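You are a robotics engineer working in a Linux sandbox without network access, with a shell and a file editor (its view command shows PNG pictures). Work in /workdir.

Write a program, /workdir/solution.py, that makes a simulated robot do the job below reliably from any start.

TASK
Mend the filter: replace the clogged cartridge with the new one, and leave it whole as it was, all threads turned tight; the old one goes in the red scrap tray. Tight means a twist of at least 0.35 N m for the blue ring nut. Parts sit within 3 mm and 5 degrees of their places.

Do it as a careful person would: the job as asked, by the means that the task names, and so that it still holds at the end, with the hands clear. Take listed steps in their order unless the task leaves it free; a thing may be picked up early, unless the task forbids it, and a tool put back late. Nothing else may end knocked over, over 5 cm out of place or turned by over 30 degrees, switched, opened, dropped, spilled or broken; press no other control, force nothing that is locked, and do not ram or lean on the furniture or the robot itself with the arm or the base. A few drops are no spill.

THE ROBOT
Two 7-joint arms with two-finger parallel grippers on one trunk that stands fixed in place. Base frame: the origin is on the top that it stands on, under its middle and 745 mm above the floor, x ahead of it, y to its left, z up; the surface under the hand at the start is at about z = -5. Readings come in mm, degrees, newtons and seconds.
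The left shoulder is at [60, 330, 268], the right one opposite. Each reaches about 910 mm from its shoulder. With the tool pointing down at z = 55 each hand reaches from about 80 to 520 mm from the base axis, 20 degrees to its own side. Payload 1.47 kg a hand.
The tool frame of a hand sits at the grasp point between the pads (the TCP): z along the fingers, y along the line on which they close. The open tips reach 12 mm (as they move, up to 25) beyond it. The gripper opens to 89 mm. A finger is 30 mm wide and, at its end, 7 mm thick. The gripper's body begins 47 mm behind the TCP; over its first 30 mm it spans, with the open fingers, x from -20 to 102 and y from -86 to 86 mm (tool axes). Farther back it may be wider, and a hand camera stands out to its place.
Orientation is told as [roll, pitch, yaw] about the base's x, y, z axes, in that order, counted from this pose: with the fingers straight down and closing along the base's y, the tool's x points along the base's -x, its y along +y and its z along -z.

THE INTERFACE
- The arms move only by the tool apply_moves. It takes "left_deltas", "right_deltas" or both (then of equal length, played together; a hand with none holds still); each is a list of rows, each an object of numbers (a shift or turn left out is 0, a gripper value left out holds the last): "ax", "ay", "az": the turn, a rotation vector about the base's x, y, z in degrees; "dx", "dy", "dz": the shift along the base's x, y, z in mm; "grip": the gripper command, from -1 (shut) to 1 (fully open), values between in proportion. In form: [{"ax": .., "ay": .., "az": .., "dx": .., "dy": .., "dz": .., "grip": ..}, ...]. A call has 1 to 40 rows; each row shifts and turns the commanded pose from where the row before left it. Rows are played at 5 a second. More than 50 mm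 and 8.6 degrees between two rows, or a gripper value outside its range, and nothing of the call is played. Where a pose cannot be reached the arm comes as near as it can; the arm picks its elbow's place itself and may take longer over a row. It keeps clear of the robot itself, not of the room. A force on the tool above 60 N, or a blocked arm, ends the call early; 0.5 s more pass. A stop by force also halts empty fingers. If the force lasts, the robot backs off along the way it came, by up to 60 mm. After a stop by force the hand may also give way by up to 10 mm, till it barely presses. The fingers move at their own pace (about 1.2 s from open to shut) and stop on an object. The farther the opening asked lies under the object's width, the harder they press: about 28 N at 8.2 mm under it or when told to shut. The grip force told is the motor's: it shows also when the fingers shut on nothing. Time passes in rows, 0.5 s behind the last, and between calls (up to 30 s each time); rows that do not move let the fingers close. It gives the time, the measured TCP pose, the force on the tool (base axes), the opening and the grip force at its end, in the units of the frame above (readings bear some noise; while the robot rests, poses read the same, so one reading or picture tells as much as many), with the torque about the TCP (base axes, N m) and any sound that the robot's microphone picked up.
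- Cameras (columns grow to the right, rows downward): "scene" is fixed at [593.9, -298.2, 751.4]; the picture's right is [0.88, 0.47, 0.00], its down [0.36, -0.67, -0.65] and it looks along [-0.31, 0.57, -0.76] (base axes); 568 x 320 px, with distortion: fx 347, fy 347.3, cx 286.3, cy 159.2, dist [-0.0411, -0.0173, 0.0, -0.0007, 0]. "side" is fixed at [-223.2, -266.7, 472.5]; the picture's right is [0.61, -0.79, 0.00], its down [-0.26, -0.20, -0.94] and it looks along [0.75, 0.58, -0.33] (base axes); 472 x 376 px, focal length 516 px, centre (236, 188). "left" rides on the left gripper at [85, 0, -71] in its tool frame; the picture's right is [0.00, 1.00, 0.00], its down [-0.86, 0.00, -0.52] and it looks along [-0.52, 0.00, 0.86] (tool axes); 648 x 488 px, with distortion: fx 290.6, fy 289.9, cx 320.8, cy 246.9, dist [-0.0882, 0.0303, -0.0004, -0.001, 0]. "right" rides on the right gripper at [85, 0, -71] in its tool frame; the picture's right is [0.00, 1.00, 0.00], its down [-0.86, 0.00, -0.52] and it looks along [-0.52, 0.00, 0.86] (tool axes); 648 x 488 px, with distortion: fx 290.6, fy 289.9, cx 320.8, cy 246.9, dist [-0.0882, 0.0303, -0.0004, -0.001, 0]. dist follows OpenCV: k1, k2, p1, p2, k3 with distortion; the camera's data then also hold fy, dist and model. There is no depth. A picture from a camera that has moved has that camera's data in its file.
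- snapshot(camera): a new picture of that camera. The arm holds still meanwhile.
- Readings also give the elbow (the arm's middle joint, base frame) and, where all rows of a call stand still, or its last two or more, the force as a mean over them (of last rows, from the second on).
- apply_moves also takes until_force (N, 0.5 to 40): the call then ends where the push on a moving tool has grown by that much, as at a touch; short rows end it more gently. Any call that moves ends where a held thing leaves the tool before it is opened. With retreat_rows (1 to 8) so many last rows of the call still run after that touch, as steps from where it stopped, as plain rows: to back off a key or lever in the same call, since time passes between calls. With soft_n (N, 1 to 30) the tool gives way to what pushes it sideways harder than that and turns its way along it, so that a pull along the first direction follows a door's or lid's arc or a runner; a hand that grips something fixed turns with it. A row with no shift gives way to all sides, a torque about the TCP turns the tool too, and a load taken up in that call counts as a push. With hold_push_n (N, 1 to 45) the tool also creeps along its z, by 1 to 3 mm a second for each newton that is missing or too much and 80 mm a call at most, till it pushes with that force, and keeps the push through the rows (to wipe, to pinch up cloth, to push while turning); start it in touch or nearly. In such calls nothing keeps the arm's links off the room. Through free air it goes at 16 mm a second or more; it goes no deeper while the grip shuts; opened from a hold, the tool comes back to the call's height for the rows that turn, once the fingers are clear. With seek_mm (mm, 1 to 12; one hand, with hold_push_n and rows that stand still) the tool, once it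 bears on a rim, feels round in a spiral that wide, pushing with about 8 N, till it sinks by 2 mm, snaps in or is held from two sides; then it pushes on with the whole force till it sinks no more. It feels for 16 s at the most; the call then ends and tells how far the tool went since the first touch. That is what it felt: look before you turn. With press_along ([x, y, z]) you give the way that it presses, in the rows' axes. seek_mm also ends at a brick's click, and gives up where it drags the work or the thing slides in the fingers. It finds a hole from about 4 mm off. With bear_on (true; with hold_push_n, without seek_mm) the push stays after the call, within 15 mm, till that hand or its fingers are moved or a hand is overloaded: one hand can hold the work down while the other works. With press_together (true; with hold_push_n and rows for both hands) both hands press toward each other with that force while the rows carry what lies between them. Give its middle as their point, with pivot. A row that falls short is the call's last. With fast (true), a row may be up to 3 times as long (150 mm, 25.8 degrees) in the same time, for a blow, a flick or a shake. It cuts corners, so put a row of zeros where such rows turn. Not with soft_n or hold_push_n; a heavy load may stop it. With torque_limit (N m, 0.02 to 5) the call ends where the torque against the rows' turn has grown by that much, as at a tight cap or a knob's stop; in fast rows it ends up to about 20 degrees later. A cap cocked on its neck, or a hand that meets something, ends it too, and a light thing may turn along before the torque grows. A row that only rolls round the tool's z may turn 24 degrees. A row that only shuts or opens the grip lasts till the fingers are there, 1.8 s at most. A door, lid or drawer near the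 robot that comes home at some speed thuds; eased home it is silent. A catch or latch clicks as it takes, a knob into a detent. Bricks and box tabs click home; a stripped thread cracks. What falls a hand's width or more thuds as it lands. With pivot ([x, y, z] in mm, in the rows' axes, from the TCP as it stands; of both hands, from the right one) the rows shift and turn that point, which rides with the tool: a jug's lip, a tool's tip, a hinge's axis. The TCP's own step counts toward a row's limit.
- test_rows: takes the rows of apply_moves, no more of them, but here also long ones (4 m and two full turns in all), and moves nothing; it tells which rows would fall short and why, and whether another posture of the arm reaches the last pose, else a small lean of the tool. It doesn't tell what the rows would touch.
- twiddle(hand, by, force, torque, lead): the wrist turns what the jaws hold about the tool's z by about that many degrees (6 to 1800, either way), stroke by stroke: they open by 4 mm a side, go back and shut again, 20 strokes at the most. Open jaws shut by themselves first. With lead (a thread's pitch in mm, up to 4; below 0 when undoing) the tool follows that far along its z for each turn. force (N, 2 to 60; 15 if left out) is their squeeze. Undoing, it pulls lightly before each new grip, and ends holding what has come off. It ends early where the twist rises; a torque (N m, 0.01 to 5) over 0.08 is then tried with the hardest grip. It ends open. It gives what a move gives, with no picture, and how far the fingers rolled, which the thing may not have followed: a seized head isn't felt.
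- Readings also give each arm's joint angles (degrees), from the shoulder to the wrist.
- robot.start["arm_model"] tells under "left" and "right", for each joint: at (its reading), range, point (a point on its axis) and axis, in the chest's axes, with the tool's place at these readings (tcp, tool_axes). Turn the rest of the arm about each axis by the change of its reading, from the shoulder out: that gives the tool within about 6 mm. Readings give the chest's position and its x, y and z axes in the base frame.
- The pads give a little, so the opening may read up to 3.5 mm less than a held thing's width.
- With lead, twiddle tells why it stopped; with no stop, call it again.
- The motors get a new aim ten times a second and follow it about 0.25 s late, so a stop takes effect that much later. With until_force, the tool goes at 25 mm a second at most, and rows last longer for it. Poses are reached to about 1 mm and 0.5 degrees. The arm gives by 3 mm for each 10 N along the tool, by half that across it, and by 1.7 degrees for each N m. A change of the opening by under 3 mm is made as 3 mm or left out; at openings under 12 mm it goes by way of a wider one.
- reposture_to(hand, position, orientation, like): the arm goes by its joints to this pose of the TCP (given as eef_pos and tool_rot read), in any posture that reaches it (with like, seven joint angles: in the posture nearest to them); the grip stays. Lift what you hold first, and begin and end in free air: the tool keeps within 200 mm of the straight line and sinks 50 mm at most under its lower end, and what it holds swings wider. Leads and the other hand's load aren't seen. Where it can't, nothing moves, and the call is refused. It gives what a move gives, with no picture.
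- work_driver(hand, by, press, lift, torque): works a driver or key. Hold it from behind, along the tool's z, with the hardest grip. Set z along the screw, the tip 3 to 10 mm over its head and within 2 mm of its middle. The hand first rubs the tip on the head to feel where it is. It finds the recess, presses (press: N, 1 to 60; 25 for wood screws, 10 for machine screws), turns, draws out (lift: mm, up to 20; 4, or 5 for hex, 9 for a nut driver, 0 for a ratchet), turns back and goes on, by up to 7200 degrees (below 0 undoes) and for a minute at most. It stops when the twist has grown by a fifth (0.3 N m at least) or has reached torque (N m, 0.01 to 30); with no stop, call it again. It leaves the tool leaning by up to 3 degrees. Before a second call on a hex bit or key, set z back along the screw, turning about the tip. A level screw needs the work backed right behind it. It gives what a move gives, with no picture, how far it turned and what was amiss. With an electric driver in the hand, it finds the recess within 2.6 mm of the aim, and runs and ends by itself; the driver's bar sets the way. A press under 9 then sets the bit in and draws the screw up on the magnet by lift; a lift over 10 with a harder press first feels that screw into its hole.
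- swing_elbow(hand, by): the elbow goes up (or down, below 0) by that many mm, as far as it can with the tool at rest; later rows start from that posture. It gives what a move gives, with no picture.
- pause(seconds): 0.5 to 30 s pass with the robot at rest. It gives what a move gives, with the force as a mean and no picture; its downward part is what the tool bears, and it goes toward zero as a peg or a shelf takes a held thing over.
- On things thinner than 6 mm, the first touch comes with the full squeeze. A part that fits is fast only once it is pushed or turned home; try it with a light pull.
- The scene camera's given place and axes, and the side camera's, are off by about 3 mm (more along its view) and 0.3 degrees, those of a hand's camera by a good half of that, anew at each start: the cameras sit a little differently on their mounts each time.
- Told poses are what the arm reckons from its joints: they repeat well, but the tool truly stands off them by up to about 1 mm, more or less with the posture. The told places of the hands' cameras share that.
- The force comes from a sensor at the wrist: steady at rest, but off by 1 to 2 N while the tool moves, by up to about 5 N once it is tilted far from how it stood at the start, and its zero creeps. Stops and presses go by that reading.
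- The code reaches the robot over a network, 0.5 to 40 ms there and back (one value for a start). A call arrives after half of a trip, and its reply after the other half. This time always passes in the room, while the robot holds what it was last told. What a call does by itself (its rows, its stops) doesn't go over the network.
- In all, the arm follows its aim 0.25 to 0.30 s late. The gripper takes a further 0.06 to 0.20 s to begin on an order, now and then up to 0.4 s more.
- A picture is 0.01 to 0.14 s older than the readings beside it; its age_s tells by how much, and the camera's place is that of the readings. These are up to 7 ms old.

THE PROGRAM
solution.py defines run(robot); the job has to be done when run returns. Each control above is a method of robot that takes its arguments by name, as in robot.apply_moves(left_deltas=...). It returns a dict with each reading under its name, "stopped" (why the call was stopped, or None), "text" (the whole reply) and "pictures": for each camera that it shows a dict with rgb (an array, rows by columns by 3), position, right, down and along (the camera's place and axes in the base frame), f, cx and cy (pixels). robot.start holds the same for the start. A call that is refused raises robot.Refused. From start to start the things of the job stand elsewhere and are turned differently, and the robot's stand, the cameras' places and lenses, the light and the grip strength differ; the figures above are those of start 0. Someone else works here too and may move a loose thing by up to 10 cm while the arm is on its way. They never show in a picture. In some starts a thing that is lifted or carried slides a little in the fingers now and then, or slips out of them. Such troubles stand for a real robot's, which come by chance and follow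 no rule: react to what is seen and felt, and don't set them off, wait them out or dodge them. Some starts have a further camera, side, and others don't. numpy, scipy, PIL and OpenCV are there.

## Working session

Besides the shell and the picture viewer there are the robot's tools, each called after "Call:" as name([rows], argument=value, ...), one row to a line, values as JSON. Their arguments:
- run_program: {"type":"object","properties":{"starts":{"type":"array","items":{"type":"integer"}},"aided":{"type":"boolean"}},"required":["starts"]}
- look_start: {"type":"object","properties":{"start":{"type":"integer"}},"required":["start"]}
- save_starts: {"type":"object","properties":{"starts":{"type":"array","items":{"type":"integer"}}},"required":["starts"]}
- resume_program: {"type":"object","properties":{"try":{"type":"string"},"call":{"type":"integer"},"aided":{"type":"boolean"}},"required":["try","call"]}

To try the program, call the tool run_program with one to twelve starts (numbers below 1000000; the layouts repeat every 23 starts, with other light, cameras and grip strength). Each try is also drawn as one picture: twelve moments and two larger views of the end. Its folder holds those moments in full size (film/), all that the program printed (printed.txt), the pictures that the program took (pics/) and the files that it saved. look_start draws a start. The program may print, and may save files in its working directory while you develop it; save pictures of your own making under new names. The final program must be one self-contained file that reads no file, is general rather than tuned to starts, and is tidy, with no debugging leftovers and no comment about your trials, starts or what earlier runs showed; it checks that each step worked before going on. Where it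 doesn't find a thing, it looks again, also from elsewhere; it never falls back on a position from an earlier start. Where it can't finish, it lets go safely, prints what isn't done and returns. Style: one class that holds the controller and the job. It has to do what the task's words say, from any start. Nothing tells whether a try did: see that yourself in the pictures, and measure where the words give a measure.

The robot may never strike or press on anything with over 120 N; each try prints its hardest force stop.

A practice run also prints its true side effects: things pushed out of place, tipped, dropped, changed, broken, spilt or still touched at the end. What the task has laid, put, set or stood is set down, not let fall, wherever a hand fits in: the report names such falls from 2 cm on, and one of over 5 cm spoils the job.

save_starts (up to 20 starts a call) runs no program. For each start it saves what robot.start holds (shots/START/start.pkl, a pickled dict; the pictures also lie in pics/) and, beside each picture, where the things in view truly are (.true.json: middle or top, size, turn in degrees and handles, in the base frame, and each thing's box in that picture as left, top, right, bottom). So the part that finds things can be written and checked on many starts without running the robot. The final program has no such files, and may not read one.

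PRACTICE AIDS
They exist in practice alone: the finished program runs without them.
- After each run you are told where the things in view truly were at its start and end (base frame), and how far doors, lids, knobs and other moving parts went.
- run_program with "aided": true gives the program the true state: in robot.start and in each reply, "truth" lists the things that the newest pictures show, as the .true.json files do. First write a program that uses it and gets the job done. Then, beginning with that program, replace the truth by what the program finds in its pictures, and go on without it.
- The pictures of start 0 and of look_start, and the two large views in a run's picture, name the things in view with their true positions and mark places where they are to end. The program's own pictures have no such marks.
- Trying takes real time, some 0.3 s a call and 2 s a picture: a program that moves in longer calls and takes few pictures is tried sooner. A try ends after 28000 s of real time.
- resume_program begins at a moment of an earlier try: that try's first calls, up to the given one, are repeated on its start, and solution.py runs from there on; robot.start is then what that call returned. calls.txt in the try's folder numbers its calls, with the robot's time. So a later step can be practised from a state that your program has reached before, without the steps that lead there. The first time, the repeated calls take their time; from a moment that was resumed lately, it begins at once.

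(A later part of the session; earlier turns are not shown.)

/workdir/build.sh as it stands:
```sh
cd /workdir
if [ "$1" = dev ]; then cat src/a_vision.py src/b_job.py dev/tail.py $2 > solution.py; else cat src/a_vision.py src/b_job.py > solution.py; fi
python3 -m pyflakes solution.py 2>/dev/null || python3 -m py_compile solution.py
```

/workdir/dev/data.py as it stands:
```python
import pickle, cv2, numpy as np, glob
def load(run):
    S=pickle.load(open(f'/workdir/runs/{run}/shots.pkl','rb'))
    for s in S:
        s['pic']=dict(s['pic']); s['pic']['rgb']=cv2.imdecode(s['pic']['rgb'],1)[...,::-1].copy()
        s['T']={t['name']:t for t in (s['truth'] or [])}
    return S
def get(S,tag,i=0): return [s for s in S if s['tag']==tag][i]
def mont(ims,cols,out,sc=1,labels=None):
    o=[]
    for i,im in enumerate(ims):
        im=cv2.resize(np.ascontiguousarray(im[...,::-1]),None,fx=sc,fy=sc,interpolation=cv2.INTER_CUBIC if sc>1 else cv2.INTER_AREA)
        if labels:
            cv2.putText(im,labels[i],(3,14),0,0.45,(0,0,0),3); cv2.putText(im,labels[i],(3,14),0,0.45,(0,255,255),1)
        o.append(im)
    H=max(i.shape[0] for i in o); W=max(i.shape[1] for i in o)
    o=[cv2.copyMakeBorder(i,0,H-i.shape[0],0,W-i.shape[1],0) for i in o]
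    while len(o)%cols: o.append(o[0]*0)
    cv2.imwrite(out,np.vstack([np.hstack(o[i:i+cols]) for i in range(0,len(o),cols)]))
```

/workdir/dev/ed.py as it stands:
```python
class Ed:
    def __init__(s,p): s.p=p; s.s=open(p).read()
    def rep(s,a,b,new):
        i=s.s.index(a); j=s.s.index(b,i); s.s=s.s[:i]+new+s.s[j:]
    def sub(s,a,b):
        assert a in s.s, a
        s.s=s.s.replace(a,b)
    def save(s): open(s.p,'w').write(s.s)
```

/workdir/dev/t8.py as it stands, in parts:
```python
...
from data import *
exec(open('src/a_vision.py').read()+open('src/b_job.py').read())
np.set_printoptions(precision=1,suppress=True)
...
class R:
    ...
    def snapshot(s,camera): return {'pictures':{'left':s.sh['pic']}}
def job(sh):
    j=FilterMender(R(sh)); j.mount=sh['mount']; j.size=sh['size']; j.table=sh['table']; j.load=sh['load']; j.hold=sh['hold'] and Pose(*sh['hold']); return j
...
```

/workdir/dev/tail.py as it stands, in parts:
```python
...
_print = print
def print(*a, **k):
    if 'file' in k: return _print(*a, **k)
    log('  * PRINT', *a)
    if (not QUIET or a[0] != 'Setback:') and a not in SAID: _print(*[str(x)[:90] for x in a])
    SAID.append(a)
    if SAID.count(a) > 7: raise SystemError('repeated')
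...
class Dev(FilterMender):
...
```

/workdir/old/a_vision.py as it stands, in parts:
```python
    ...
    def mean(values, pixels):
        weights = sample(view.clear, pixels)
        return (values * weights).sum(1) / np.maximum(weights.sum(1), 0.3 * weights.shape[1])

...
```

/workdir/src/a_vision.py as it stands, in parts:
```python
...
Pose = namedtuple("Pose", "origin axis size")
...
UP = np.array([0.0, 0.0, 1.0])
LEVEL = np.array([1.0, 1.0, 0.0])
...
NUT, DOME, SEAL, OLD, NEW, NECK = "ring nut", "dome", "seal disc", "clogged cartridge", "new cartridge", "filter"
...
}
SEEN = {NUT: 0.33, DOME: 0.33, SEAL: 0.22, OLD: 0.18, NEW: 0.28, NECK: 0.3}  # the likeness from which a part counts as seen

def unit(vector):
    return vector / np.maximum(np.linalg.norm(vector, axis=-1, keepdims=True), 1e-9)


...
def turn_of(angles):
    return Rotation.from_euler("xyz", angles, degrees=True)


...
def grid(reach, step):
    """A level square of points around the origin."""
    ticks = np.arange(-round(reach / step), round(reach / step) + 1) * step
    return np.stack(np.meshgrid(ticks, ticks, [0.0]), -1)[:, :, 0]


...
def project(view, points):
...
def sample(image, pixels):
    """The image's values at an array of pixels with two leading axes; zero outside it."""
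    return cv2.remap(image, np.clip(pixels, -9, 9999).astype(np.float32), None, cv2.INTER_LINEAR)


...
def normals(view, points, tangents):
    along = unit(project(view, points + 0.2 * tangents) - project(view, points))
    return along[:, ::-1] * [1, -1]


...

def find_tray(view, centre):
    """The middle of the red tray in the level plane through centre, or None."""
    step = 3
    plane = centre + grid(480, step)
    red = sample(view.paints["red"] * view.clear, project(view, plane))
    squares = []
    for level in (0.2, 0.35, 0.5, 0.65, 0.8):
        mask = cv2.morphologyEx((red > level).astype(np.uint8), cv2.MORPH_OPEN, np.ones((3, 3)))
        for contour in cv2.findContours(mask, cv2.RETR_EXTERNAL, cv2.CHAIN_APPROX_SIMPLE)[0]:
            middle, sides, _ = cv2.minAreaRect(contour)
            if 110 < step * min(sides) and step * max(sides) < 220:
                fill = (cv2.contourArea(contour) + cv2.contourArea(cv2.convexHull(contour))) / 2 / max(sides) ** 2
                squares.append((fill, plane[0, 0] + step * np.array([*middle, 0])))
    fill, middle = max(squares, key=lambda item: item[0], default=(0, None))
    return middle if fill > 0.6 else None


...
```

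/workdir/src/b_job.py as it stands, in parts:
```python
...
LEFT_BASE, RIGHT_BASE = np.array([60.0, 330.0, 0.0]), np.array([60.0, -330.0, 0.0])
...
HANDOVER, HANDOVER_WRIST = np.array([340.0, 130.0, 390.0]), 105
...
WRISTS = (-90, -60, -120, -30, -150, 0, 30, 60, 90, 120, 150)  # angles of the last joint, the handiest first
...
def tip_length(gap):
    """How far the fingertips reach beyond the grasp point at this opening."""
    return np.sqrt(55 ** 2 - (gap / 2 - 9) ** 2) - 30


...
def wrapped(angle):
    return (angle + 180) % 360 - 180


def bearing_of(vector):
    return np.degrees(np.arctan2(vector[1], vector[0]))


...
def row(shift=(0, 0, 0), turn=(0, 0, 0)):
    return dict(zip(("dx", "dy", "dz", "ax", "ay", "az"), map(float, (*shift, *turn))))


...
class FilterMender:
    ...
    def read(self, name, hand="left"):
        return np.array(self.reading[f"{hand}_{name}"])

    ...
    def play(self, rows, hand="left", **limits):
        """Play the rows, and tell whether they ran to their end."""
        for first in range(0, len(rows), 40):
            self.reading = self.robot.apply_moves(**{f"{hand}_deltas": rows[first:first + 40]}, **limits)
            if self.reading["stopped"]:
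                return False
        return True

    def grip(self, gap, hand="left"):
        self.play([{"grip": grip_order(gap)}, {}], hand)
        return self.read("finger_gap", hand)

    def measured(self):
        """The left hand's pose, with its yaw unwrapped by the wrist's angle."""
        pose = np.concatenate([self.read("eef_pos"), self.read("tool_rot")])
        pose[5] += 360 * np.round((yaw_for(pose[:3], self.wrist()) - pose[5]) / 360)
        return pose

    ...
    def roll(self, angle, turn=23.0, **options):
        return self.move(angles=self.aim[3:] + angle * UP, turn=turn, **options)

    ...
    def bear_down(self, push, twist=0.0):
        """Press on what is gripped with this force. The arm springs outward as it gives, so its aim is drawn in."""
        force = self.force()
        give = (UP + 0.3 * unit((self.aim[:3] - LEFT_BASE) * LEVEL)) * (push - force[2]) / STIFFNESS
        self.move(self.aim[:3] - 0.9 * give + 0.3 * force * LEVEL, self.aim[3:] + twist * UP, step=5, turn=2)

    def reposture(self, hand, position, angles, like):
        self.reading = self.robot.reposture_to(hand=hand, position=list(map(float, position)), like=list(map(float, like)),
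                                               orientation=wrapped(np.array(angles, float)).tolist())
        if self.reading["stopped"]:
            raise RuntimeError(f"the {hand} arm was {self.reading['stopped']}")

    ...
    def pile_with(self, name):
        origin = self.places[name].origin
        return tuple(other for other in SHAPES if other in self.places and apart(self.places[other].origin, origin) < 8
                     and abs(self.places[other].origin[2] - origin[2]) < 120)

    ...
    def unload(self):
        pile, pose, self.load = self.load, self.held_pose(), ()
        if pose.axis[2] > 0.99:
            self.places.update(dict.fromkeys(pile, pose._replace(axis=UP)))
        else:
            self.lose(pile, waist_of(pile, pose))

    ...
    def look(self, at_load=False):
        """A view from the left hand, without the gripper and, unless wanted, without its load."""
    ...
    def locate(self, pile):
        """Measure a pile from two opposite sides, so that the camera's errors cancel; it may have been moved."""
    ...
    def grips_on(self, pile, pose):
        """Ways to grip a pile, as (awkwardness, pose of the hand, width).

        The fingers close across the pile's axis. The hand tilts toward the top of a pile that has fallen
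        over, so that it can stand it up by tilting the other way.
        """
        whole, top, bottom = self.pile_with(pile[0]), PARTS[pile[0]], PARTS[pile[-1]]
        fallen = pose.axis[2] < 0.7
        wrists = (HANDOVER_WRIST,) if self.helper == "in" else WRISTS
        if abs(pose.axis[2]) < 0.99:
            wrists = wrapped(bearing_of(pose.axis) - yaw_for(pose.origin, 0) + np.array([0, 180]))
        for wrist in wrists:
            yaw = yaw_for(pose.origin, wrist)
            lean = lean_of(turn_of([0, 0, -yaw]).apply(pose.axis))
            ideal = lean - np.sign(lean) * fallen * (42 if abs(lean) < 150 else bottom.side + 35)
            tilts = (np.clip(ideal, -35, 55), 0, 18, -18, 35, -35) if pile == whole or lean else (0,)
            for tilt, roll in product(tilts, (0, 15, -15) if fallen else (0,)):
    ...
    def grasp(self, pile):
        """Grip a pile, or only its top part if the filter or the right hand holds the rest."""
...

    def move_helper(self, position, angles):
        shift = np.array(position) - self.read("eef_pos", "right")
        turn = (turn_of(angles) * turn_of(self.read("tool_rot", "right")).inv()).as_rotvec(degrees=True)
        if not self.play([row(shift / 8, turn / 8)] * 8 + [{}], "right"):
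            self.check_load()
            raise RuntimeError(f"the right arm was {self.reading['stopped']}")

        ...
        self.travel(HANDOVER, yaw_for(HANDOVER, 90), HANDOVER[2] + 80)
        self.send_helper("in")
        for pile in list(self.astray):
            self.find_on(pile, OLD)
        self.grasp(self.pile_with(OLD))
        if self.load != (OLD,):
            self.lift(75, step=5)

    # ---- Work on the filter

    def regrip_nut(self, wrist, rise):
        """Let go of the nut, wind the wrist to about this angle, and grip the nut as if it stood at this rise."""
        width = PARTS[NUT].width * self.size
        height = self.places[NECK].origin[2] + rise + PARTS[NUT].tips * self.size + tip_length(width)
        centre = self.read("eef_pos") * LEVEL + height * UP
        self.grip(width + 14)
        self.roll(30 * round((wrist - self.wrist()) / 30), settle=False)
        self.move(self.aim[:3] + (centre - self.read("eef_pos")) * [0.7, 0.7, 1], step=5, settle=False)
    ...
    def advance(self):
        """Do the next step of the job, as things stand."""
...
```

View /workdir/v.png

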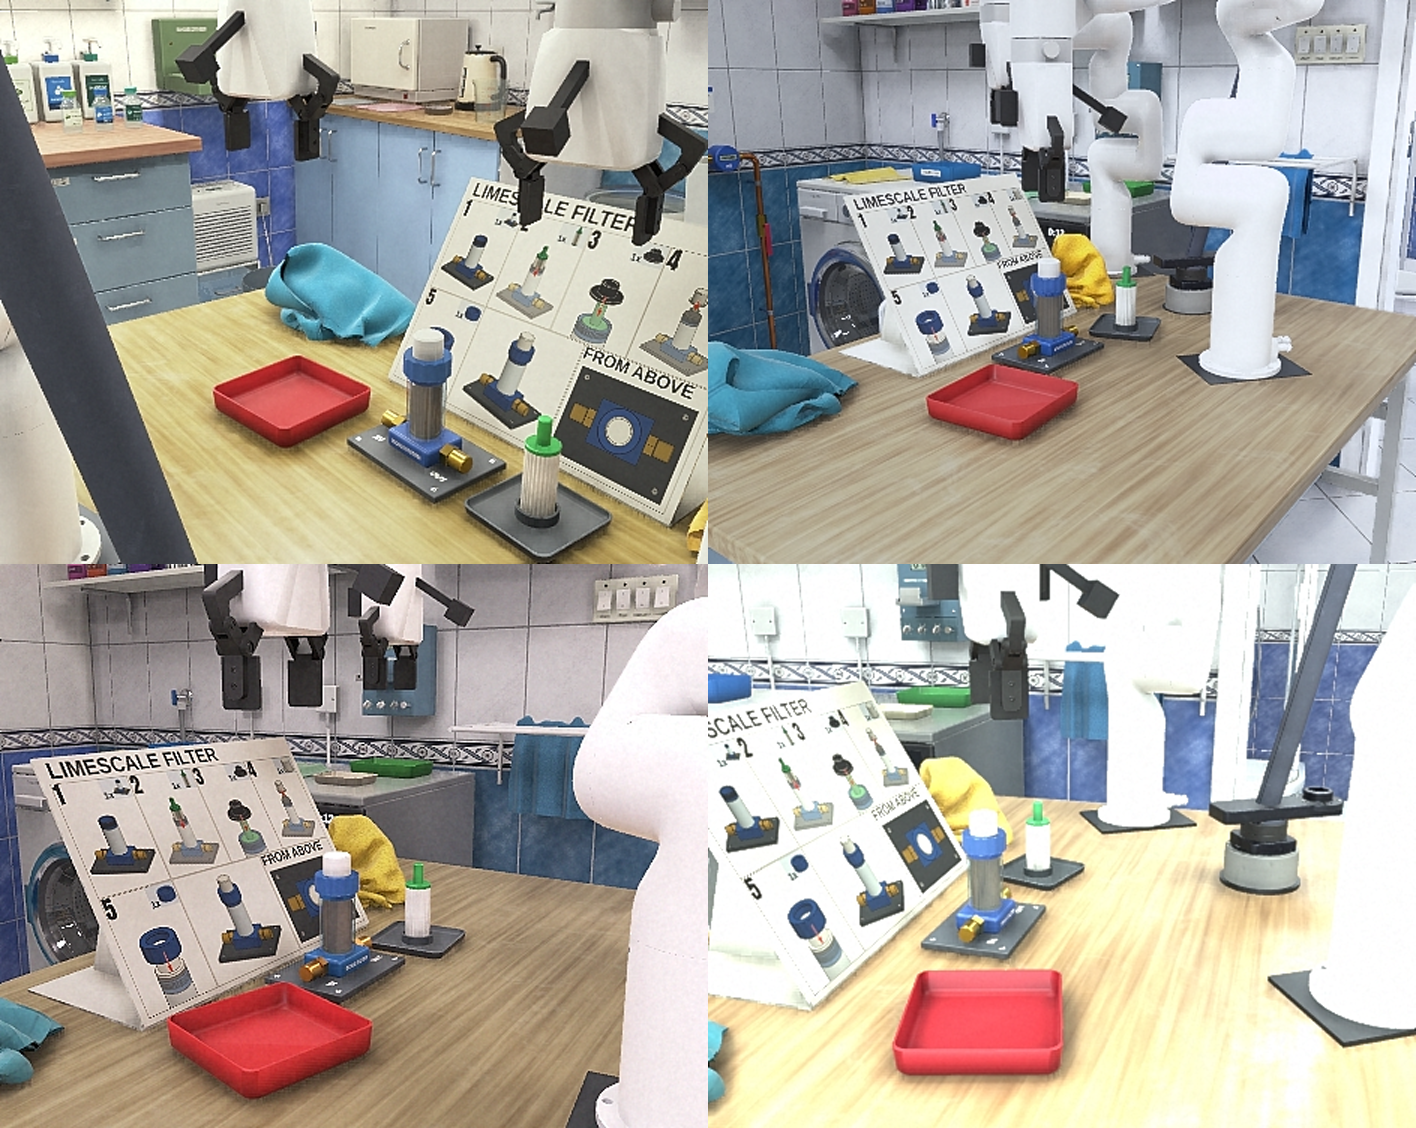

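```bash
cd /workdir && cp -r src /tmp/src_023 && mkdir -p old && cp src/a_vision.py old/a_023.py && cp src/b_job.py old/b_023.py && cat > /tmp/e.py <<'E'
exec(open('dev/ed.py').read())
e=Ed('src/a_vision.py')
e.sub('''def find_tray(view, centre):''','''def find_plate(views, centre, size):
    """The (likeness, bearing) of the long sides of the filter's base plate, whose top has this middle."""
    corners = size * PLATE * [(1, 1, 0), (-1, 1, 0), (-1, -1, 0), (1, -1, 0), (1, 1, 0)]
    edge = np.vstack([np.linspace(a, b, 30) for a, b in zip(corners, corners[1:])])
    tangent = np.repeat(unit(np.diff(corners, axis=0)), 30, 0)

    def support(view, turn):
        points = centre + turn.apply(edge)
        nx, ny = normals(view, points, turn.apply(tangent)).T
        pixels = project(view, points + grid(4, 1).reshape(-1, 1, 3))
        agreement = (sample(view.grain, pixels) * np.stack([nx * nx - ny * ny, 2 * nx * ny], 1)).sum(2)
        return (agreement * sample(view.clear, pixels)).mean(1).max()

    return max((np.mean([support(view, turn_of([0, 0, bearing])) for view in views]), bearing) for bearing in range(180))


def find_tray(view, centre):''')
e.sub('''SEEN = {''','''PLATE = np.array([75.0, 55.0, 8.0])  # a top corner of the filter's base plate, from the middle of its foot
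SEEN = {''')
e.save()
E
python3 /tmp/e.py; cat > /tmp/a.py <<'E'
import sys; sys.path.insert(0,'dev')
from t8 import *
import t8
for r in ['024_start34','024_start37','024_start39','024_start41','024_start43','022_start24','022_start26','022_start27','022_start28','022_start30','022_start33','018_start25','018_start31']:
    S=load(r); out=[]
    L=[s for s in S if ('fit/views' in s['tag'] or 'assemble/locate' in s['tag']) and 'limescale filter' in s['T'] and 'places' in s][-5:]
    for s in L:
        j=job(s); c=np.array(s['places'][NECK][0])*LEVEL+(j.table+PLATE[2]*j.size)*UP
        t=time.time(); sc,b=find_plate([j.look()],c,j.size)
        out.append('%.2f/%d'%(sc,(b-s['T']['limescale filter']['yaw']+90)%180-90))
    if L: print(r,*out,'%.1fs'%(time.time()-t),'h',[round(float(find_plate([j.look()],c+h*UP,j.size)[0]),2) for h in (-6,-3,0,3,6)])
E
python3 /tmp/a.py
```

```text
024_start34 0.17/-2 0.08/-76 0.10/2 0.36/0 0.37/-2 0.2s h [0.31, 0.31, 0.37, 0.37, 0.34]
024_start37 0.43/0 0.44/0 0.50/0 0.41/0 0.39/0 0.2s h [0.27, 0.33, 0.39, 0.41, 0.38]
024_start39 0.46/0 0.47/0 0.50/0 0.43/0 0.44/0 0.2s h [0.35, 0.39, 0.44, 0.47, 0.46]
024_start41 0.49/0 0.45/0 0.48/0 0.45/0 0.45/0 0.2s h [0.35, 0.42, 0.45, 0.44, 0.39]
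024_start43 0.41/0 0.45/0 0.41/0 0.40/0 0.40/0 0.2s h [0.35, 0.37, 0.4, 0.42, 0.42]
022_start24 0.43/-1 0.45/0 0.49/0 0.41/0 0.40/0 0.2s h [0.36, 0.39, 0.4, 0.37, 0.34]
022_start26 0.45/0 0.45/0 0.47/0 0.41/0 0.38/0 0.2s h [0.31, 0.35, 0.38, 0.4, 0.39]
022_start28 0.38/0 0.43/0 0.45/0 0.36/0 0.41/0 0.2s h [0.28, 0.34, 0.41, 0.43, 0.4]
022_start33 0.47/0 0.50/0 0.55/1 0.42/0 0.47/0 0.2s h [0.43, 0.46, 0.47, 0.46, 0.43]
018_start25 0.50/0 0.49/0 0.53/0 0.46/0 0.44/0 0.2s h [0.33, 0.39, 0.44, 0.46, 0.44]
018_start31 0.53/-1 0.57/-1 0.58/0 0.46/0 0.52/-1 0.2s h [0.45, 0.49, 0.52, 0.51, 0.46]
```

```bash
cd /workdir && cat > /tmp/a.py <<'E'
import sys; sys.path.insert(0,'dev')
from t8 import *
S=load('024_start34')
L=[s for s in S if ('fit/views' in s['tag'] or 'assemble/locate' in s['tag']) and 'limescale filter' in s['T'] and 'places' in s][-6:]
for s in L: print(s['n'],s['tag'],s['places'][NECK][0],s['T']['limescale filter']['centre'],s['T']['limescale filter']['yaw'],s['T']['spares tray']['foot_top_z'] if 'spares tray' in s['T'] else '')
E
python3 /tmp/a.py; grep -n '^#34[0-3] ' runs/024_start34/log.txt; grep -n 'borne' runs/0{18,21,22,24}*/log.txt | cut -c1-70
```

```text
730 assemble/locate/views_of [396.2  61.9 106.5] [338.0, 94.0, 51.0] 152.0 [-5.0, 10.0]
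733 assemble/locate/views_of [396.2  61.9 106.5] [338.0, 94.0, 51.0] 152.0 [-5.0, 10.0]
735 assemble/locate/views_of [396.2  61.9 106.5] [338.0, 94.0, 51.0] 152.0 [-5.0, 10.0]
738 assemble/locate/views_of [396.2  61.9 106.5] [338.0, 94.0, 51.0] 152.0 [-5.0, 10.0]
803 assemble/locate/views_of [337.7  94.1 106.5] [329.0, 96.0, 51.0] 130.0 [-5.0, 10.0]
806 assemble/locate/views_of [337.7  94.1 106.5] [329.0, 96.0, 51.0] 130.0 [-5.0, 10.0]
367:#340 deliver/fit/tighten/tighten/regrip_nut/grip l t627 [395.2, 62.9, 124.7] [0.0, 0.5, -68.7] F [-0.7, 0.9, 0.7] T -0.01 gap 49.2 j357 14 -1 150
368:#341 deliver/fit/tighten/tighten/bear_down l t628 [395.2, 62.9, 124.7] [0.0, 0.5, -68.7] F [-1.3, 2.8, 6.3] T -0.04 gap 49.2 j357 14 -1 150
369:#342 deliver/fit/tighten/tighten l t630 [395.7, 63.0, 124.5] [0.0, 0.6, -111.4] F [-0.1, 1.1, 0.8] T -0.26 gap 49.2 j357 15 -1 108 stopped in row 7 (left hand): the torque grew by the amount asked; the commanded pose is now the measured one
370:#343 deliver/fit/tighten/tighten/pull_tight/pull_tight/bear_down l t632 [395.7, 63.0, 124.4] [0.1, 0.5, -111.4] F [-0.7, 1.4, 12.2] T -0.25 gap 49.2 j357 15 -1 108
runs/021_start29/log.txt:413:  * borne 0.7
runs/022_start24/log.txt:608:  * borne 0.72
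runs/022_start26/log.txt:848:  * borne 0.7
runs/022_start28/log.txt:711:  * borne 0.53
runs/022_start33/log.txt:568:  * borne 0.7
runs/024_start34/log.txt:396:  * borne 0.22
runs/024_start34/log.txt:471:  * borne 0.28
runs/024_start34/log.txt:513:  * borne 0.12
runs/024_start34/log.txt:540:  * borne 0.07
runs/024_start34/log.txt:615:  * borne 0.26
runs/024_start34/log.txt:645:  * borne 0.12
runs/024_start34/log.txt:720:  * borne 0.2
runs/024_start34/log.txt:835:  * borne 0.74
runs/024_start37/log.txt:408:  * borne 0.74
runs/024_start39/log.txt:402:  * borne 0.72
runs/024_start41/log.txt:412:  * borne 0.75
runs/024_start43/log.txt:412:  * borne 0.73
```

```bash
cd /workdir && cat > /tmp/e.py <<'E'
exec(open('dev/ed.py').read())
e=Ed('src/b_job.py')
e.sub('''    def move_helper(self, position, angles):
        shift = np.array(position) - self.read("eef_pos", "right")
        turn = (turn_of(angles) * turn_of(self.read("tool_rot", "right")).inv()).as_rotvec(degrees=True)
        if not self.play([row(shift / 8, turn / 8)] * 8 + [{}], "right"):
''','''    def move_helper(self, position, angles, count=8, **limits):
        shift = np.array(position) - self.read("eef_pos", "right")
        turn = (turn_of(angles) * turn_of(self.read("tool_rot", "right")).inv()).as_rotvec(degrees=True)
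        if not self.play([row(shift / count, turn / count)] * count + [{}], "right", **limits):
''')
e.sub('''    # ---- Work on the filter
''','''    def steady_filter(self):
        """Press the shut right fingers on a front corner of the filter's plate, so that the filter cannot turn."""
        centre = self.places[NECK].origin * LEVEL + (self.table + PLATE[2] * self.size) * UP
        score, bearing = find_plate([self.look()], centre, self.size)
        if score < 0.2:
            raise RuntimeError("the filter's plate is not where it was")
        spokes = turn_of([0, 0, bearing]).apply(0.8 * self.size * PLATE * list(product((-1, 1), (-1, 1), [0])))
        corner = centre + spokes[np.argmax(spokes @ (unit(RIGHT_BASE - centre) - self.rear))]
        outward = bearing_of(corner - RIGHT_BASE)
        angles = [0, -27, outward - 25]
        touch = corner + turn_of(angles).apply([11, 0, tip_length(0)])
        self.retreat = [touch + 40 * UP, touch + turn_of([0, 0, outward]).apply([-150, 0, 330])]
        self.grip(0, "right")
        self.reposture("right", self.retreat[1], angles, [outward, -20, 0, 80, 0, 75, -150])
        self.helper = "plate"
        self.move_helper(self.retreat[0], angles, 16)
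        if self.play([row(-2 * UP)] * 25, "right", until_force=4) or abs(self.read("eef_pos", "right")[2] - touch[2]) > 7:
            raise RuntimeError("the right hand missed the filter's plate")
        along = turn_of([0, 15, outward]).apply(-UP)
        self.play([{}] * 12, "right", hold_push_n=30, press_along=along.tolist(), bear_on=True)

    # ---- Work on the filter
''')
e.save()
E
python3 /tmp/e.py
cat > dev/x4.py <<'E'

def tr(s):
    T = {t['name']: t for t in s.robot.snapshot(camera='scene')['truth']}
    if 'limescale filter' not in T or 'blue ring nut' not in T: T.update({t['name']: t for t in s.robot.snapshot(camera='left')['truth']})
    n, f = T['blue ring nut'], T['limescale filter']
    return 'rel %d f %d' % (wrapped(n['yaw'] - f['yaw']), f['yaw']), f['centre'][:2], 'R', s.read('eef_pos', 'right'), s.read('wrist_force', 'right')
def sweep(s, a, n):
    out = []
    for _ in range(n):
        s.roll(a); out.append('%.2f/%.2f' % (s.reading['left_torque'][2], s.robot.pause(seconds=.5)['left_torque'][2]))
    _print(*out, *tr(s))
def mend(s):
    s.aim = s.measured(); s.size = .948; s.table = -5.3; s.places[NECK] = Pose(np.array([396.2, 61.9, 106.5]), UP, s.size); s.rear = turn_of([0, 0, -33]).apply([1., 0, 0])
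    s.bear_down(0); s.grip(64); _print(*tr(s))
    s.steady_filter(); _print(*tr(s))
    with suppress(Exception): s.robot.snapshot(camera='side')
    s.grip(0); s.bear_down(5); s.roll(-30, turn=4)
    for _ in range(4): sweep(s, -4, 6)
    _print(s.robot.test_rows(left_deltas=[row(turn=-20 * UP)] * 11)['text'][:300])
Dev.mend = mend
E
./build.sh dev dev/x4.py
```

```text
(no output)
```

Call:
resume_program(try="024_start34", call=341, aided=true)

```text
start 34: the program ran to its end; ended at 644 s after 8 calls; force stops 0; side effects: none; picture: runs/034_start34/film.png
truly, at the start (base frame, mm): new cartridge middle [291.0, -105.0, 51.0], turned -137.0 degrees; white filter dome middle [397.0, 62.0, 125.0], turned -122.0 degrees; blue ring nut middle [397.0, 62.0, 108.0], turned -122.0 degrees; clogged cartridge middle [397.0, 62.0, 79.0], turned -122.0 degrees; filter scrap top [441.0, 282.0, -2.0], turned -106.0 degrees; limescale filter leaflet middle [568.0, -32.0, 127.0], turned -121.0 degrees; spares tray middle [291.0, -105.0, 2.0], turned -137.0 degrees; yellow t-shirt middle [380.0, -329.0, 30.0], its own corners (two of the hem, then the upper outer ends) [[314.0, -282.0, -4.0], [388.0, -307.0, -4.0], [342.0, -421.0, -4.0], [368.0, -235.0, -3.0]], the middle of its top edge [430.0, -423.0, -4.0], 17% lying open; limescale filter middle [397.0, 62.0, 51.0], turned -122.0 degrees; red scrap tray middle [441.0, 282.0, 9.0], turned -106.0 degrees
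truly, at the end (base frame, mm): new cartridge middle [395.0, 61.0, 79.0], turned -115.0 degrees; white filter dome middle [395.0, 62.0, 125.0], turned -121.0 degrees; blue ring nut middle [395.0, 62.0, 108.0], turned 156.0 degrees; clogged cartridge middle [440.0, 282.0, 51.0], turned -90.0 degrees; filter scrap top [441.0, 282.0, -2.0], turned -106.0 degrees; limescale filter middle [395.0, 62.0, 51.0], turned -123.0 degrees; spares tray middle [291.0, -105.0, 2.0], turned -137.0 degrees; limescale filter leaflet middle [568.0, -32.0, 127.0], turned -121.0 degrees; red scrap tray middle [441.0, 282.0, 9.0], turned -106.0 degrees; yellow t-shirt middle [380.0, -329.0, 30.0], its own corners (two of the hem, then the upper outer ends) [[314.0, -282.0, -4.0], [388.0, -307.0, -4.0], [342.0, -421.0, -4.0], [368.0, -235.0, -3.0]], the middle of its top edge [430.0, -423.0, -4.0], 17% lying open
rel -81 f -123 [395.0, 62.0] R [ 259.8 -419.8  419.9] [ 0.   0.2 -0.3]
EXC RuntimeError("the right hand missed the filter's plate")
```

```bash
cd /workdir && cut -c1-330 runs/034_start34/log.txt | head -20
```

```text
#1 bear_down l t630 [395.1, 62.7, 124.7] [0.0, 0.5, -68.7] F [0.5, -1.6, 0.6] T 0.01 gap 49.2 j357 14 -1 150
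#2 grip l t631 [394.9, 63.8, 124.8] [0.0, 0.5, -68.7] F [-0.3, 0.2, 0.3] T -0.01 gap 63.6 j357 14 -1 150
      true new cartridge [395, 61, 27, 132, -115, 1]
      true white filter dome [395, 62, 110, 141, -121, 0]
      true blue ring nut [395, 62, 98, 118, 156, 0]
      true clogged cartridge [440, 282, -2, 103, -90, 0]
      true limescale filter [395, 62, -5, 106, -123, 0]
      true limescale filter leaflet [568, -32, -5, 260, -121, 0]
      true spares tray [291, -105, -5, 10, -137, 0]
      true red scrap tray [441, 282, -5, 23, -106, 0]
#5 steady_filter/grip r t633 [259.8, -419.8, 419.7] [-0.1, 0.1, 30.1] F [-0.1, 0.1, 0.0] T 0.0 gap 0.0 j357 2 2 123
#6 steady_filter/reposture r t639 [240.4, -84.4, 358.7] [0.2, -27.1, 28.5] F [0.0, -0.2, 0.2] T 0.02 gap 0.0 j357 -9 -28 -130
#7 steady_filter/move_helper r t643 [326.5, 37.3, 79.9] [1.1, -29.1, 28.2] F [-9.0, -8.0, 16.1] T 0.03 gap 0.0 j357 -19 -74 -86
#8 steady_filter r t644 [327.6, 39.8, 79.7] [1.4, -30.2, 28.1] F [-2.2, -1.5, 4.0] T 0.0 gap 0.0 j357 -20 -79 -81 stopped in row 4 (right hand): the force on the tool changed by as much as was asked (hand on the other arm); 
Traceback (most recent call last):
  File "solution.py", line 1443, in run
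    try: tap.job.mend()
         ~~~~~~~~~~~~^^
  File "solution.py", line 1460, in mend
    s.steady_filter(); _print(*tr(s))
```

```bash
cd /workdir && ls runs/034_start34/film; cat runs/034_start34/calls.txt | tail -9 | cut -c1-250; python3 -c "
import cv2,glob,numpy as np
im=cv2.imread('runs/034_start34/film.png'); print(im.shape); cv2.imwrite('v.png',im[im.shape[0]*55//100:])"
```

```text
00_627s.png
01_627s.png
02_627s.png
03_631s.png
04_631s.png
05_631s.png
06_631s.png
07_631s.png
08_631s.png
09_644s.png
10_644s.png
11_644s.png
341 628.3 s apply_moves
342 629.5 s apply_moves
343 630.9 s apply_moves
344 630.9 s snapshot
345 630.9 s snapshot
346 633.3 s apply_moves
347 639.0 s reposture_to
348 643.0 s apply_moves
349 644.4 s apply_moves
(1000, 1280, 3)
```

View /workdir/v.png

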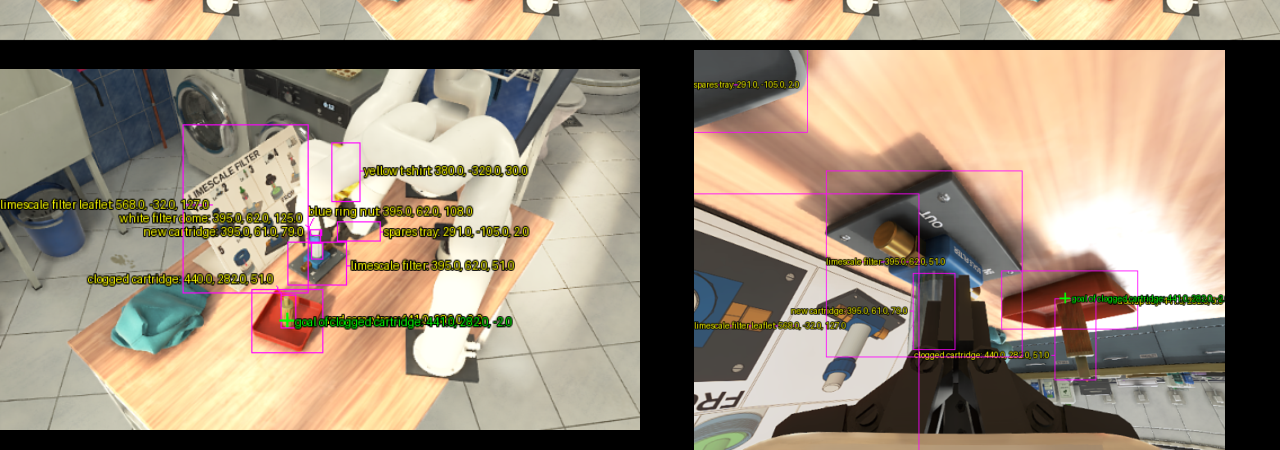

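```bash
cd /workdir && cat > /tmp/e.py <<'E'
exec(open('dev/ed.py').read())
e=Ed('src/b_job.py')
e.sub('''        angles = [0, -27, outward - 25]
''','''        angles = [0, -32, np.clip(bearing_of(centre - corner), outward - 50, outward - 20)]
''')
e.sub('touch + 40 * UP, touch','touch + 12 * UP, touch')
e.sub('[row(-2 * UP)] * 25','[row(-2 * UP)] * 11')
e.sub('''(HANDOVER_WRIST,) if self.helper == "in" else WRISTS''','''WRISTS if self.helper == "rest" else (HANDOVER_WRIST,)''')
e.save()
E
python3 /tmp/e.py
cat > dev/x5.py <<'E'

def tr(s):
    T = {t['name']: t for t in s.robot.snapshot(camera='left')['truth']}
    n, f = T['blue ring nut'], T['limescale filter']
    return 'rel %d f %d' % (wrapped(n['yaw'] - f['yaw']), f['yaw']), f['centre'][:2], 'R', s.read('eef_pos', 'right'), s.read('wrist_force', 'right')
def sweep(s, a, n):
    out = []
    for _ in range(n):
        s.roll(a); out.append('%.2f' % (s.reading['left_torque'][2]))
    _print(*out, *tr(s))
def mend(s):
    s.advance(); s.locate(s.pile_with(NECK)); _print(*tr(s)[:2])
    s.steady_filter(); _print(*tr(s), s.read('joint angles', 'right').round())
    s.grasp(s.pile_with(NECK)); s.unload(); s.regrip_nut(-60, 0); s.robot.snapshot(camera='scene')
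    s.roll(190, turn=8); s.robot.snapshot(camera='scene'); s.regrip_nut(135, 1); s.bear_down(6); s.roll(-175, turn=8)
    sweep(s, -3, 14)
Dev.mend = mend
E
./build.sh dev dev/x5.py
```

```text
(no output)
```

Call:
run_program(starts=[28,1,14,16], aided=true)

```text
start 28: the program ran to its end; ended at 127 s after 79 calls; force stops 0; side effects: lime filter is still touched; filter nut is still touched; picture: runs/035_start28/film.png
truly, at the start (base frame, mm): new cartridge middle [436.0, -186.0, 50.0], turned -98.0 degrees; white filter dome middle [428.0, 11.0, 127.0], turned -93.0 degrees; blue ring nut middle [428.0, 11.0, 109.0], turned -93.0 degrees; clogged cartridge middle [428.0, 11.0, 79.0], turned -93.0 degrees; filter scrap top [367.0, 201.0, -4.0], turned -79.0 degrees; spares tray middle [436.0, -186.0, 0.0], turned -98.0 degrees; red scrap tray middle [367.0, 201.0, 6.0], turned -79.0 degrees; yellow t-shirt middle [603.0, -339.0, 28.0], its own corners (two of the hem, then the upper outer ends) [[523.0, -330.0, -6.0], [600.0, -316.0, -6.0], [615.0, -438.0, -7.0], [547.0, -263.0, -5.0]], the middle of its top edge [692.0, -396.0, -6.0], 17% lying open; limescale filter leaflet middle [625.0, -13.0, 125.0], turned -94.0 degrees; limescale filter middle [428.0, 11.0, 50.0], turned -93.0 degrees
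truly, at the end (base frame, mm): new cartridge middle [436.0, -186.0, 50.0], turned -98.0 degrees; white filter dome middle [428.0, 11.0, 127.0], turned -95.0 degrees; blue ring nut middle [428.0, 11.0, 109.0], turned -93.0 degrees; clogged cartridge middle [428.0, 11.0, 79.0], turned -93.0 degrees; filter scrap top [367.0, 201.0, -4.0], turned -79.0 degrees; limescale filter middle [428.0, 11.0, 50.0], turned -93.0 degrees; spares tray middle [436.0, -186.0, 0.0], turned -98.0 degrees; limescale filter leaflet middle [625.0, -13.0, 125.0], turned -94.0 degrees; red scrap tray middle [367.0, 201.0, 6.0], turned -79.0 degrees; yellow t-shirt middle [603.0, -339.0, 28.0], its own corners (two of the hem, then the upper outer ends) [[523.0, -330.0, -6.0], [600.0, -316.0, -6.0], [615.0, -438.0, -7.0], [547.0, -263.0, -5.0]], the middle of its top edge [692.0, -396.0, -6.0], 17% lying open
rel 0 f -93 [428.0, 11.0]
rel 0 f -93 [428.0, 11.0] R [377.9 -47.3  32.5] [-1.5 -5.6 33.9] [ 141.  -40. -103.  149. -116.   44.  -71.]
0.03 0.20 0.22 0.23 0.25 0.65 0.54 0.51 0.43 0.34 0.17 0.10 0.55 0.81 rel 0 f -93 [428.0, 11.0] R [377.9 -46.9  32.5] [-1.4 -4.8 33.4]

start 1: the program ran to its end; ended at 134 s after 79 calls; force stops 0; side effects: lime filter is still touched; filter nut is still touched; picture: runs/035_start1/film.png
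truly, at the start (base frame, mm): new cartridge middle [176.0, 113.0, 61.0], turned -121.0 degrees; white filter dome middle [342.0, 208.0, 144.0], turned -141.0 degrees; blue ring nut middle [342.0, 208.0, 125.0], turned -141.0 degrees; clogged cartridge middle [342.0, 208.0, 93.0], turned -141.0 degrees; filter scrap top [454.0, 408.0, 3.0], turned -135.0 degrees; limescale filter leaflet middle [456.0, 50.0, 132.0], turned -140.0 degrees; red scrap tray middle [454.0, 408.0, 14.0], turned -135.0 degrees; limescale filter middle [342.0, 208.0, 61.0], turned -141.0 degrees; spares tray middle [176.0, 113.0, 8.0], turned -121.0 degrees
truly, at the end (base frame, mm): new cartridge middle [176.0, 113.0, 61.0], turned -121.0 degrees; white filter dome middle [343.0, 208.0, 144.0], turned -141.0 degrees; blue ring nut middle [342.0, 209.0, 125.0], turned -141.0 degrees; clogged cartridge middle [343.0, 208.0, 93.0], turned -141.0 degrees; filter scrap top [454.0, 408.0, 3.0], turned -135.0 degrees; limescale filter middle [342.0, 209.0, 61.0], turned -141.0 degrees; spares tray middle [176.0, 113.0, 8.0], turned -121.0 degrees; limescale filter leaflet middle [456.0, 50.0, 132.0], turned -140.0 degrees; red scrap tray middle [454.0, 408.0, 14.0], turned -135.0 degrees; yellow t-shirt middle [199.0, -156.0, 35.0], its own corners (two of the hem, then the upper outer ends) [[152.0, -90.0, 1.0], [214.0, -138.0, 1.0], [133.0, -230.0, 0.0], [218.0, -63.0, 2.0]], the middle of its top edge [216.0, -260.0, 1.0], 17% lying open
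rel 0 f -141 [342.0, 208.0]
rel 0 f -141 [342.0, 208.0] R [261.  202.1  40.2] [-2.3 -9.3 33.3] [ 64.  29.  12. 116. -70.  34. -66.]
0.03 0.02 0.03 0.23 0.23 1.00 0.84 0.73 0.64 0.58 0.52 0.36 0.29 0.21 rel 0 f -141 [342.0, 209.0] R [261.1 202.8  40.2] [-1.8 -7.6 33.4]

start 14: the program ran to its end; ended at 132 s after 79 calls; force stops 0; side effects: lime filter is still touched; filter nut is still touched; picture: runs/035_start14/film.png
truly, at the start (base frame, mm): new cartridge middle [280.0, 47.0, 46.0], turned -121.0 degrees; white filter dome middle [434.0, 124.0, 119.0], turned -148.0 degrees; blue ring nut middle [434.0, 124.0, 102.0], turned -148.0 degrees; clogged cartridge middle [434.0, 124.0, 74.0], turned -148.0 degrees; filter scrap top [537.0, 282.0, -4.0], turned -136.0 degrees; limescale filter leaflet middle [548.0, -27.0, 124.0], turned -149.0 degrees; limescale filter middle [434.0, 124.0, 46.0], turned -148.0 degrees; spares tray middle [280.0, 47.0, -1.0], turned -121.0 degrees; yellow t-shirt middle [249.0, -221.0, 27.0], its own corners (two of the hem, then the upper outer ends) [[210.0, -150.0, -7.0], [265.0, -205.0, -7.0], [174.0, -287.0, -7.0], [278.0, -131.0, -6.0]], the middle of its top edge [253.0, -327.0, -7.0], 17% lying open; red scrap tray middle [537.0, 282.0, 7.0], turned -136.0 degrees
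truly, at the end (base frame, mm): new cartridge middle [280.0, 47.0, 46.0], turned -121.0 degrees; white filter dome middle [434.0, 123.0, 119.0], turned -148.0 degrees; blue ring nut middle [434.0, 123.0, 102.0], turned -148.0 degrees; clogged cartridge middle [434.0, 123.0, 74.0], turned -148.0 degrees; filter scrap top [537.0, 282.0, -4.0], turned -136.0 degrees; limescale filter middle [434.0, 123.0, 46.0], turned -148.0 degrees; spares tray middle [280.0, 47.0, -1.0], turned -121.0 degrees; limescale filter leaflet middle [548.0, -27.0, 124.0], turned -149.0 degrees; red scrap tray middle [537.0, 282.0, 7.0], turned -136.0 degrees; yellow t-shirt middle [249.0, -221.0, 27.0], its own corners (two of the hem, then the upper outer ends) [[210.0, -150.0, -7.0], [265.0, -205.0, -7.0], [174.0, -287.0, -7.0], [278.0, -131.0, -6.0]], the middle of its top edge [253.0, -327.0, -7.0], 17% lying open
rel 0 f -148 [434.0, 124.0]
rel 0 f -148 [434.0, 124.0] R [360.7 128.3  31.1] [-4.4 -7.8 33.8] [ 80.  28. -20. 122. -56.  21. -71.]
0.01 0.17 0.18 0.17 0.17 1.48 1.28 1.19 1.06 1.01 1.01 0.89 0.78 0.62 rel 0 f -148 [434.0, 123.0] R [360.7 128.4  31.1] [-4.3 -7.4 33.6]

start 16: the program ran to its end; ended at 131 s after 79 calls; force stops 0; side effects: lime filter is still touched; filter nut is still touched; picture: runs/035_start16/film.png
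truly, at the start (base frame, mm): new cartridge middle [256.0, 8.0, 55.0], turned -98.0 degrees; white filter dome middle [304.0, 182.0, 138.0], turned -101.0 degrees; blue ring nut middle [304.0, 182.0, 119.0], turned -101.0 degrees; clogged cartridge middle [304.0, 182.0, 87.0], turned -101.0 degrees; filter scrap top [280.0, 387.0, -3.0], turned -99.0 degrees; teal beach shorts middle [562.0, 562.0, 26.0], its own corners (two of the hem, then the upper outer ends) [[519.0, 581.0, -6.0], [504.0, 452.0, -6.0], [607.0, 433.0, -2.0], [659.0, 574.0, -5.0]], the middle of its top edge [568.0, 484.0, -6.0], 18% lying open; red scrap tray middle [280.0, 387.0, 7.0], turned -99.0 degrees; limescale filter leaflet middle [493.0, 171.0, 125.0], turned -103.0 degrees; limescale filter middle [304.0, 182.0, 55.0], turned -101.0 degrees; spares tray middle [256.0, 8.0, 1.0], turned -98.0 degrees
truly, at the end (base frame, mm): new cartridge middle [256.0, 8.0, 55.0], turned -98.0 degrees; white filter dome middle [304.0, 182.0, 138.0], turned -101.0 degrees; blue ring nut middle [304.0, 182.0, 119.0], turned -101.0 degrees; clogged cartridge middle [304.0, 182.0, 87.0], turned -101.0 degrees; filter scrap top [280.0, 387.0, -3.0], turned -99.0 degrees; limescale filter middle [304.0, 182.0, 55.0], turned -101.0 degrees; spares tray middle [256.0, 8.0, 1.0], turned -98.0 degrees; limescale filter leaflet middle [493.0, 171.0, 125.0], turned -103.0 degrees; red scrap tray middle [280.0, 387.0, 7.0], turned -99.0 degrees; yellow t-shirt middle [432.0, -188.0, 28.0], its own corners (two of the hem, then the upper outer ends) [[354.0, -169.0, -6.0], [432.0, -164.0, -6.0], [431.0, -287.0, -6.0], [386.0, -105.0, -4.0]], the middle of its top edge [513.0, -256.0, -6.0], 17% lying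 open
rel 0 f -101 [304.0, 182.0]
rel 0 f -101 [304.0, 182.0] R [245.5 124.9  34. ] [-3.3 -8.4 33.2] [  50.   19.   16.  134. -104.   16.  -61.]
-0.05 0.23 0.40 0.46 0.45 0.54 0.47 0.43 0.97 1.19 1.10 1.01 1.01 0.93 rel 0 f -101 [304.0, 182.0] R [245.4 125.3  34. ] [-2.5 -6.2 32.2]
```

```bash
cd /workdir && for k in 28 1 14 16; do grep -h 'steady_filter' runs/035_start$k/log.txt | cut -c1-230; done; grep -c 'other arm' runs/035*/log.txt; python3 -c "
import cv2,glob,numpy as np
ims=[cv2.imread(sorted(glob.glob('runs/035_start%d/film/*'%k))[-1]) for k in (28,1,14,16)]
print(ims[0].shape)
cv2.imwrite('v.png',np.vstack([np.hstack(ims[:2]),np.hstack(ims[2:])]))"
```

```text
#34 steady_filter/grip r t54 [259.8, -419.9, 419.5] [-0.1, 0.0, 29.9] F [0.0, 0.1, 0.1] T 0.0 gap 0.0 j357 2 2 123
#35 steady_filter/reposture r t60 [266.0, -146.3, 356.9] [0.1, -32.0, 21.4] F [-0.1, -0.4, 0.1] T 0.02 gap 0.0 j357 -13 -39 -124
#36 steady_filter/move_helper r t64 [378.5, -47.8, 38.6] [0.1, -32.0, 21.4] F [-0.1, -0.1, 0.0] T 0.0 gap 0.0 j357 -102 -113 -73
#37 steady_filter r t66 [378.2, -47.3, 32.6] [0.1, -32.0, 21.4] F [-0.2, -0.9, 1.2] T 0.02 gap 0.0 j357 -103 -115 -72 stopped in row 5 (right hand): the force on the tool changed by as much as was asked; the commanded pose now l
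#38 steady_filter r t69 [377.9, -47.3, 32.5] [-0.1, -32.8, 21.5] F [-1.6, -5.3, 30.0] T -0.01 gap 0.0 j357 -103 -116 -71
#34 steady_filter/grip r t60 [259.8, -419.6, 420.1] [0.0, -0.1, 29.9] F [0.5, -0.1, 0.2] T 0.0 gap 0.0 j357 2 2 123
#35 steady_filter/reposture r t65 [207.1, 63.5, 364.4] [-0.2, -31.8, 19.0] F [0.7, -0.1, 0.2] T 0.03 gap 0.0 j357 14 -24 -111
#36 steady_filter/move_helper r t69 [261.6, 202.0, 45.8] [0.2, -31.9, 19.1] F [0.5, -0.1, -0.3] T 0.02 gap 0.0 j357 13 -67 -69
#37 steady_filter r t71 [261.2, 202.3, 40.3] [0.2, -31.9, 19.1] F [0.4, 0.0, 0.3] T 0.01 gap 0.0 j357 12 -68 -68 stopped in row 5 (right hand): the force on the tool changed by as much as was asked; the commanded pose now l
#38 steady_filter r t74 [261.0, 202.1, 40.2] [0.6, -32.8, 18.9] F [-2.2, -8.3, 28.6] T 0.03 gap 0.0 j357 12 -70 -66
#34 steady_filter/grip r t59 [260.1, -420.1, 419.8] [-0.1, 0.2, 30.2] F [-0.1, -0.1, -0.3] T -0.01 gap 0.0 j357 1 1 124
#35 steady_filter/reposture r t64 [278.4, 4.0, 354.2] [-0.1, -32.1, 6.3] F [-0.5, -0.4, 0.0] T 0.03 gap 0.0 j357 -10 -37 -100
#36 steady_filter/move_helper r t68 [361.2, 128.6, 36.0] [-0.1, -32.0, 6.6] F [-0.6, -0.5, 0.0] T 0.02 gap 0.0 j357 -20 -54 -74
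#37 steady_filter r t70 [360.7, 128.5, 31.3] [-0.1, -31.9, 6.6] F [-0.9, -0.6, 0.6] T 0.02 gap 0.0 j357 -20 -54 -73 stopped in row 5 (right hand): the force on the tool changed by as much as was asked; the commanded pose now l
#38 steady_filter r t72 [360.7, 128.3, 31.1] [0.7, -32.5, 6.0] F [-4.3, -7.3, 29.2] T 0.04 gap 0.0 j357 -20 -56 -71
#34 steady_filter/grip r t58 [260.2, -419.9, 419.6] [0.0, -0.1, 30.1] F [-0.1, -0.2, 0.4] T 0.0 gap 0.0 j357 2 2 123
#35 steady_filter/reposture r t63 [187.3, -13.5, 357.7] [-0.1, -32.0, 44.0] F [-0.3, -0.3, 0.6] T 0.0 gap 0.0 j357 -15 -37 -125
#36 steady_filter/move_helper r t67 [245.9, 125.4, 38.1] [0.0, -31.9, 43.9] F [-0.1, -0.1, 0.7] T 0.01 gap 0.0 j357 -5 -99 -62
#37 steady_filter r t69 [245.7, 125.1, 34.1] [0.0, -31.9, 43.9] F [-0.3, -0.6, 1.3] T 0.01 gap 0.0 j357 16 -101 -63 stopped in row 5 (right hand): the force on the tool changed by as much as was asked; the commanded pose now l
#38 steady_filter r t72 [245.5, 124.9, 34.0] [0.1, -32.7, 43.7] F [-2.9, -8.0, 29.9] T -0.03 gap 0.0 j357 16 -104 -61
runs/035_start1/log.txt:0
runs/035_start14/log.txt:0
runs/035_start16/log.txt:0
runs/035_start28/log.txt:0
(400, 640, 3)
```

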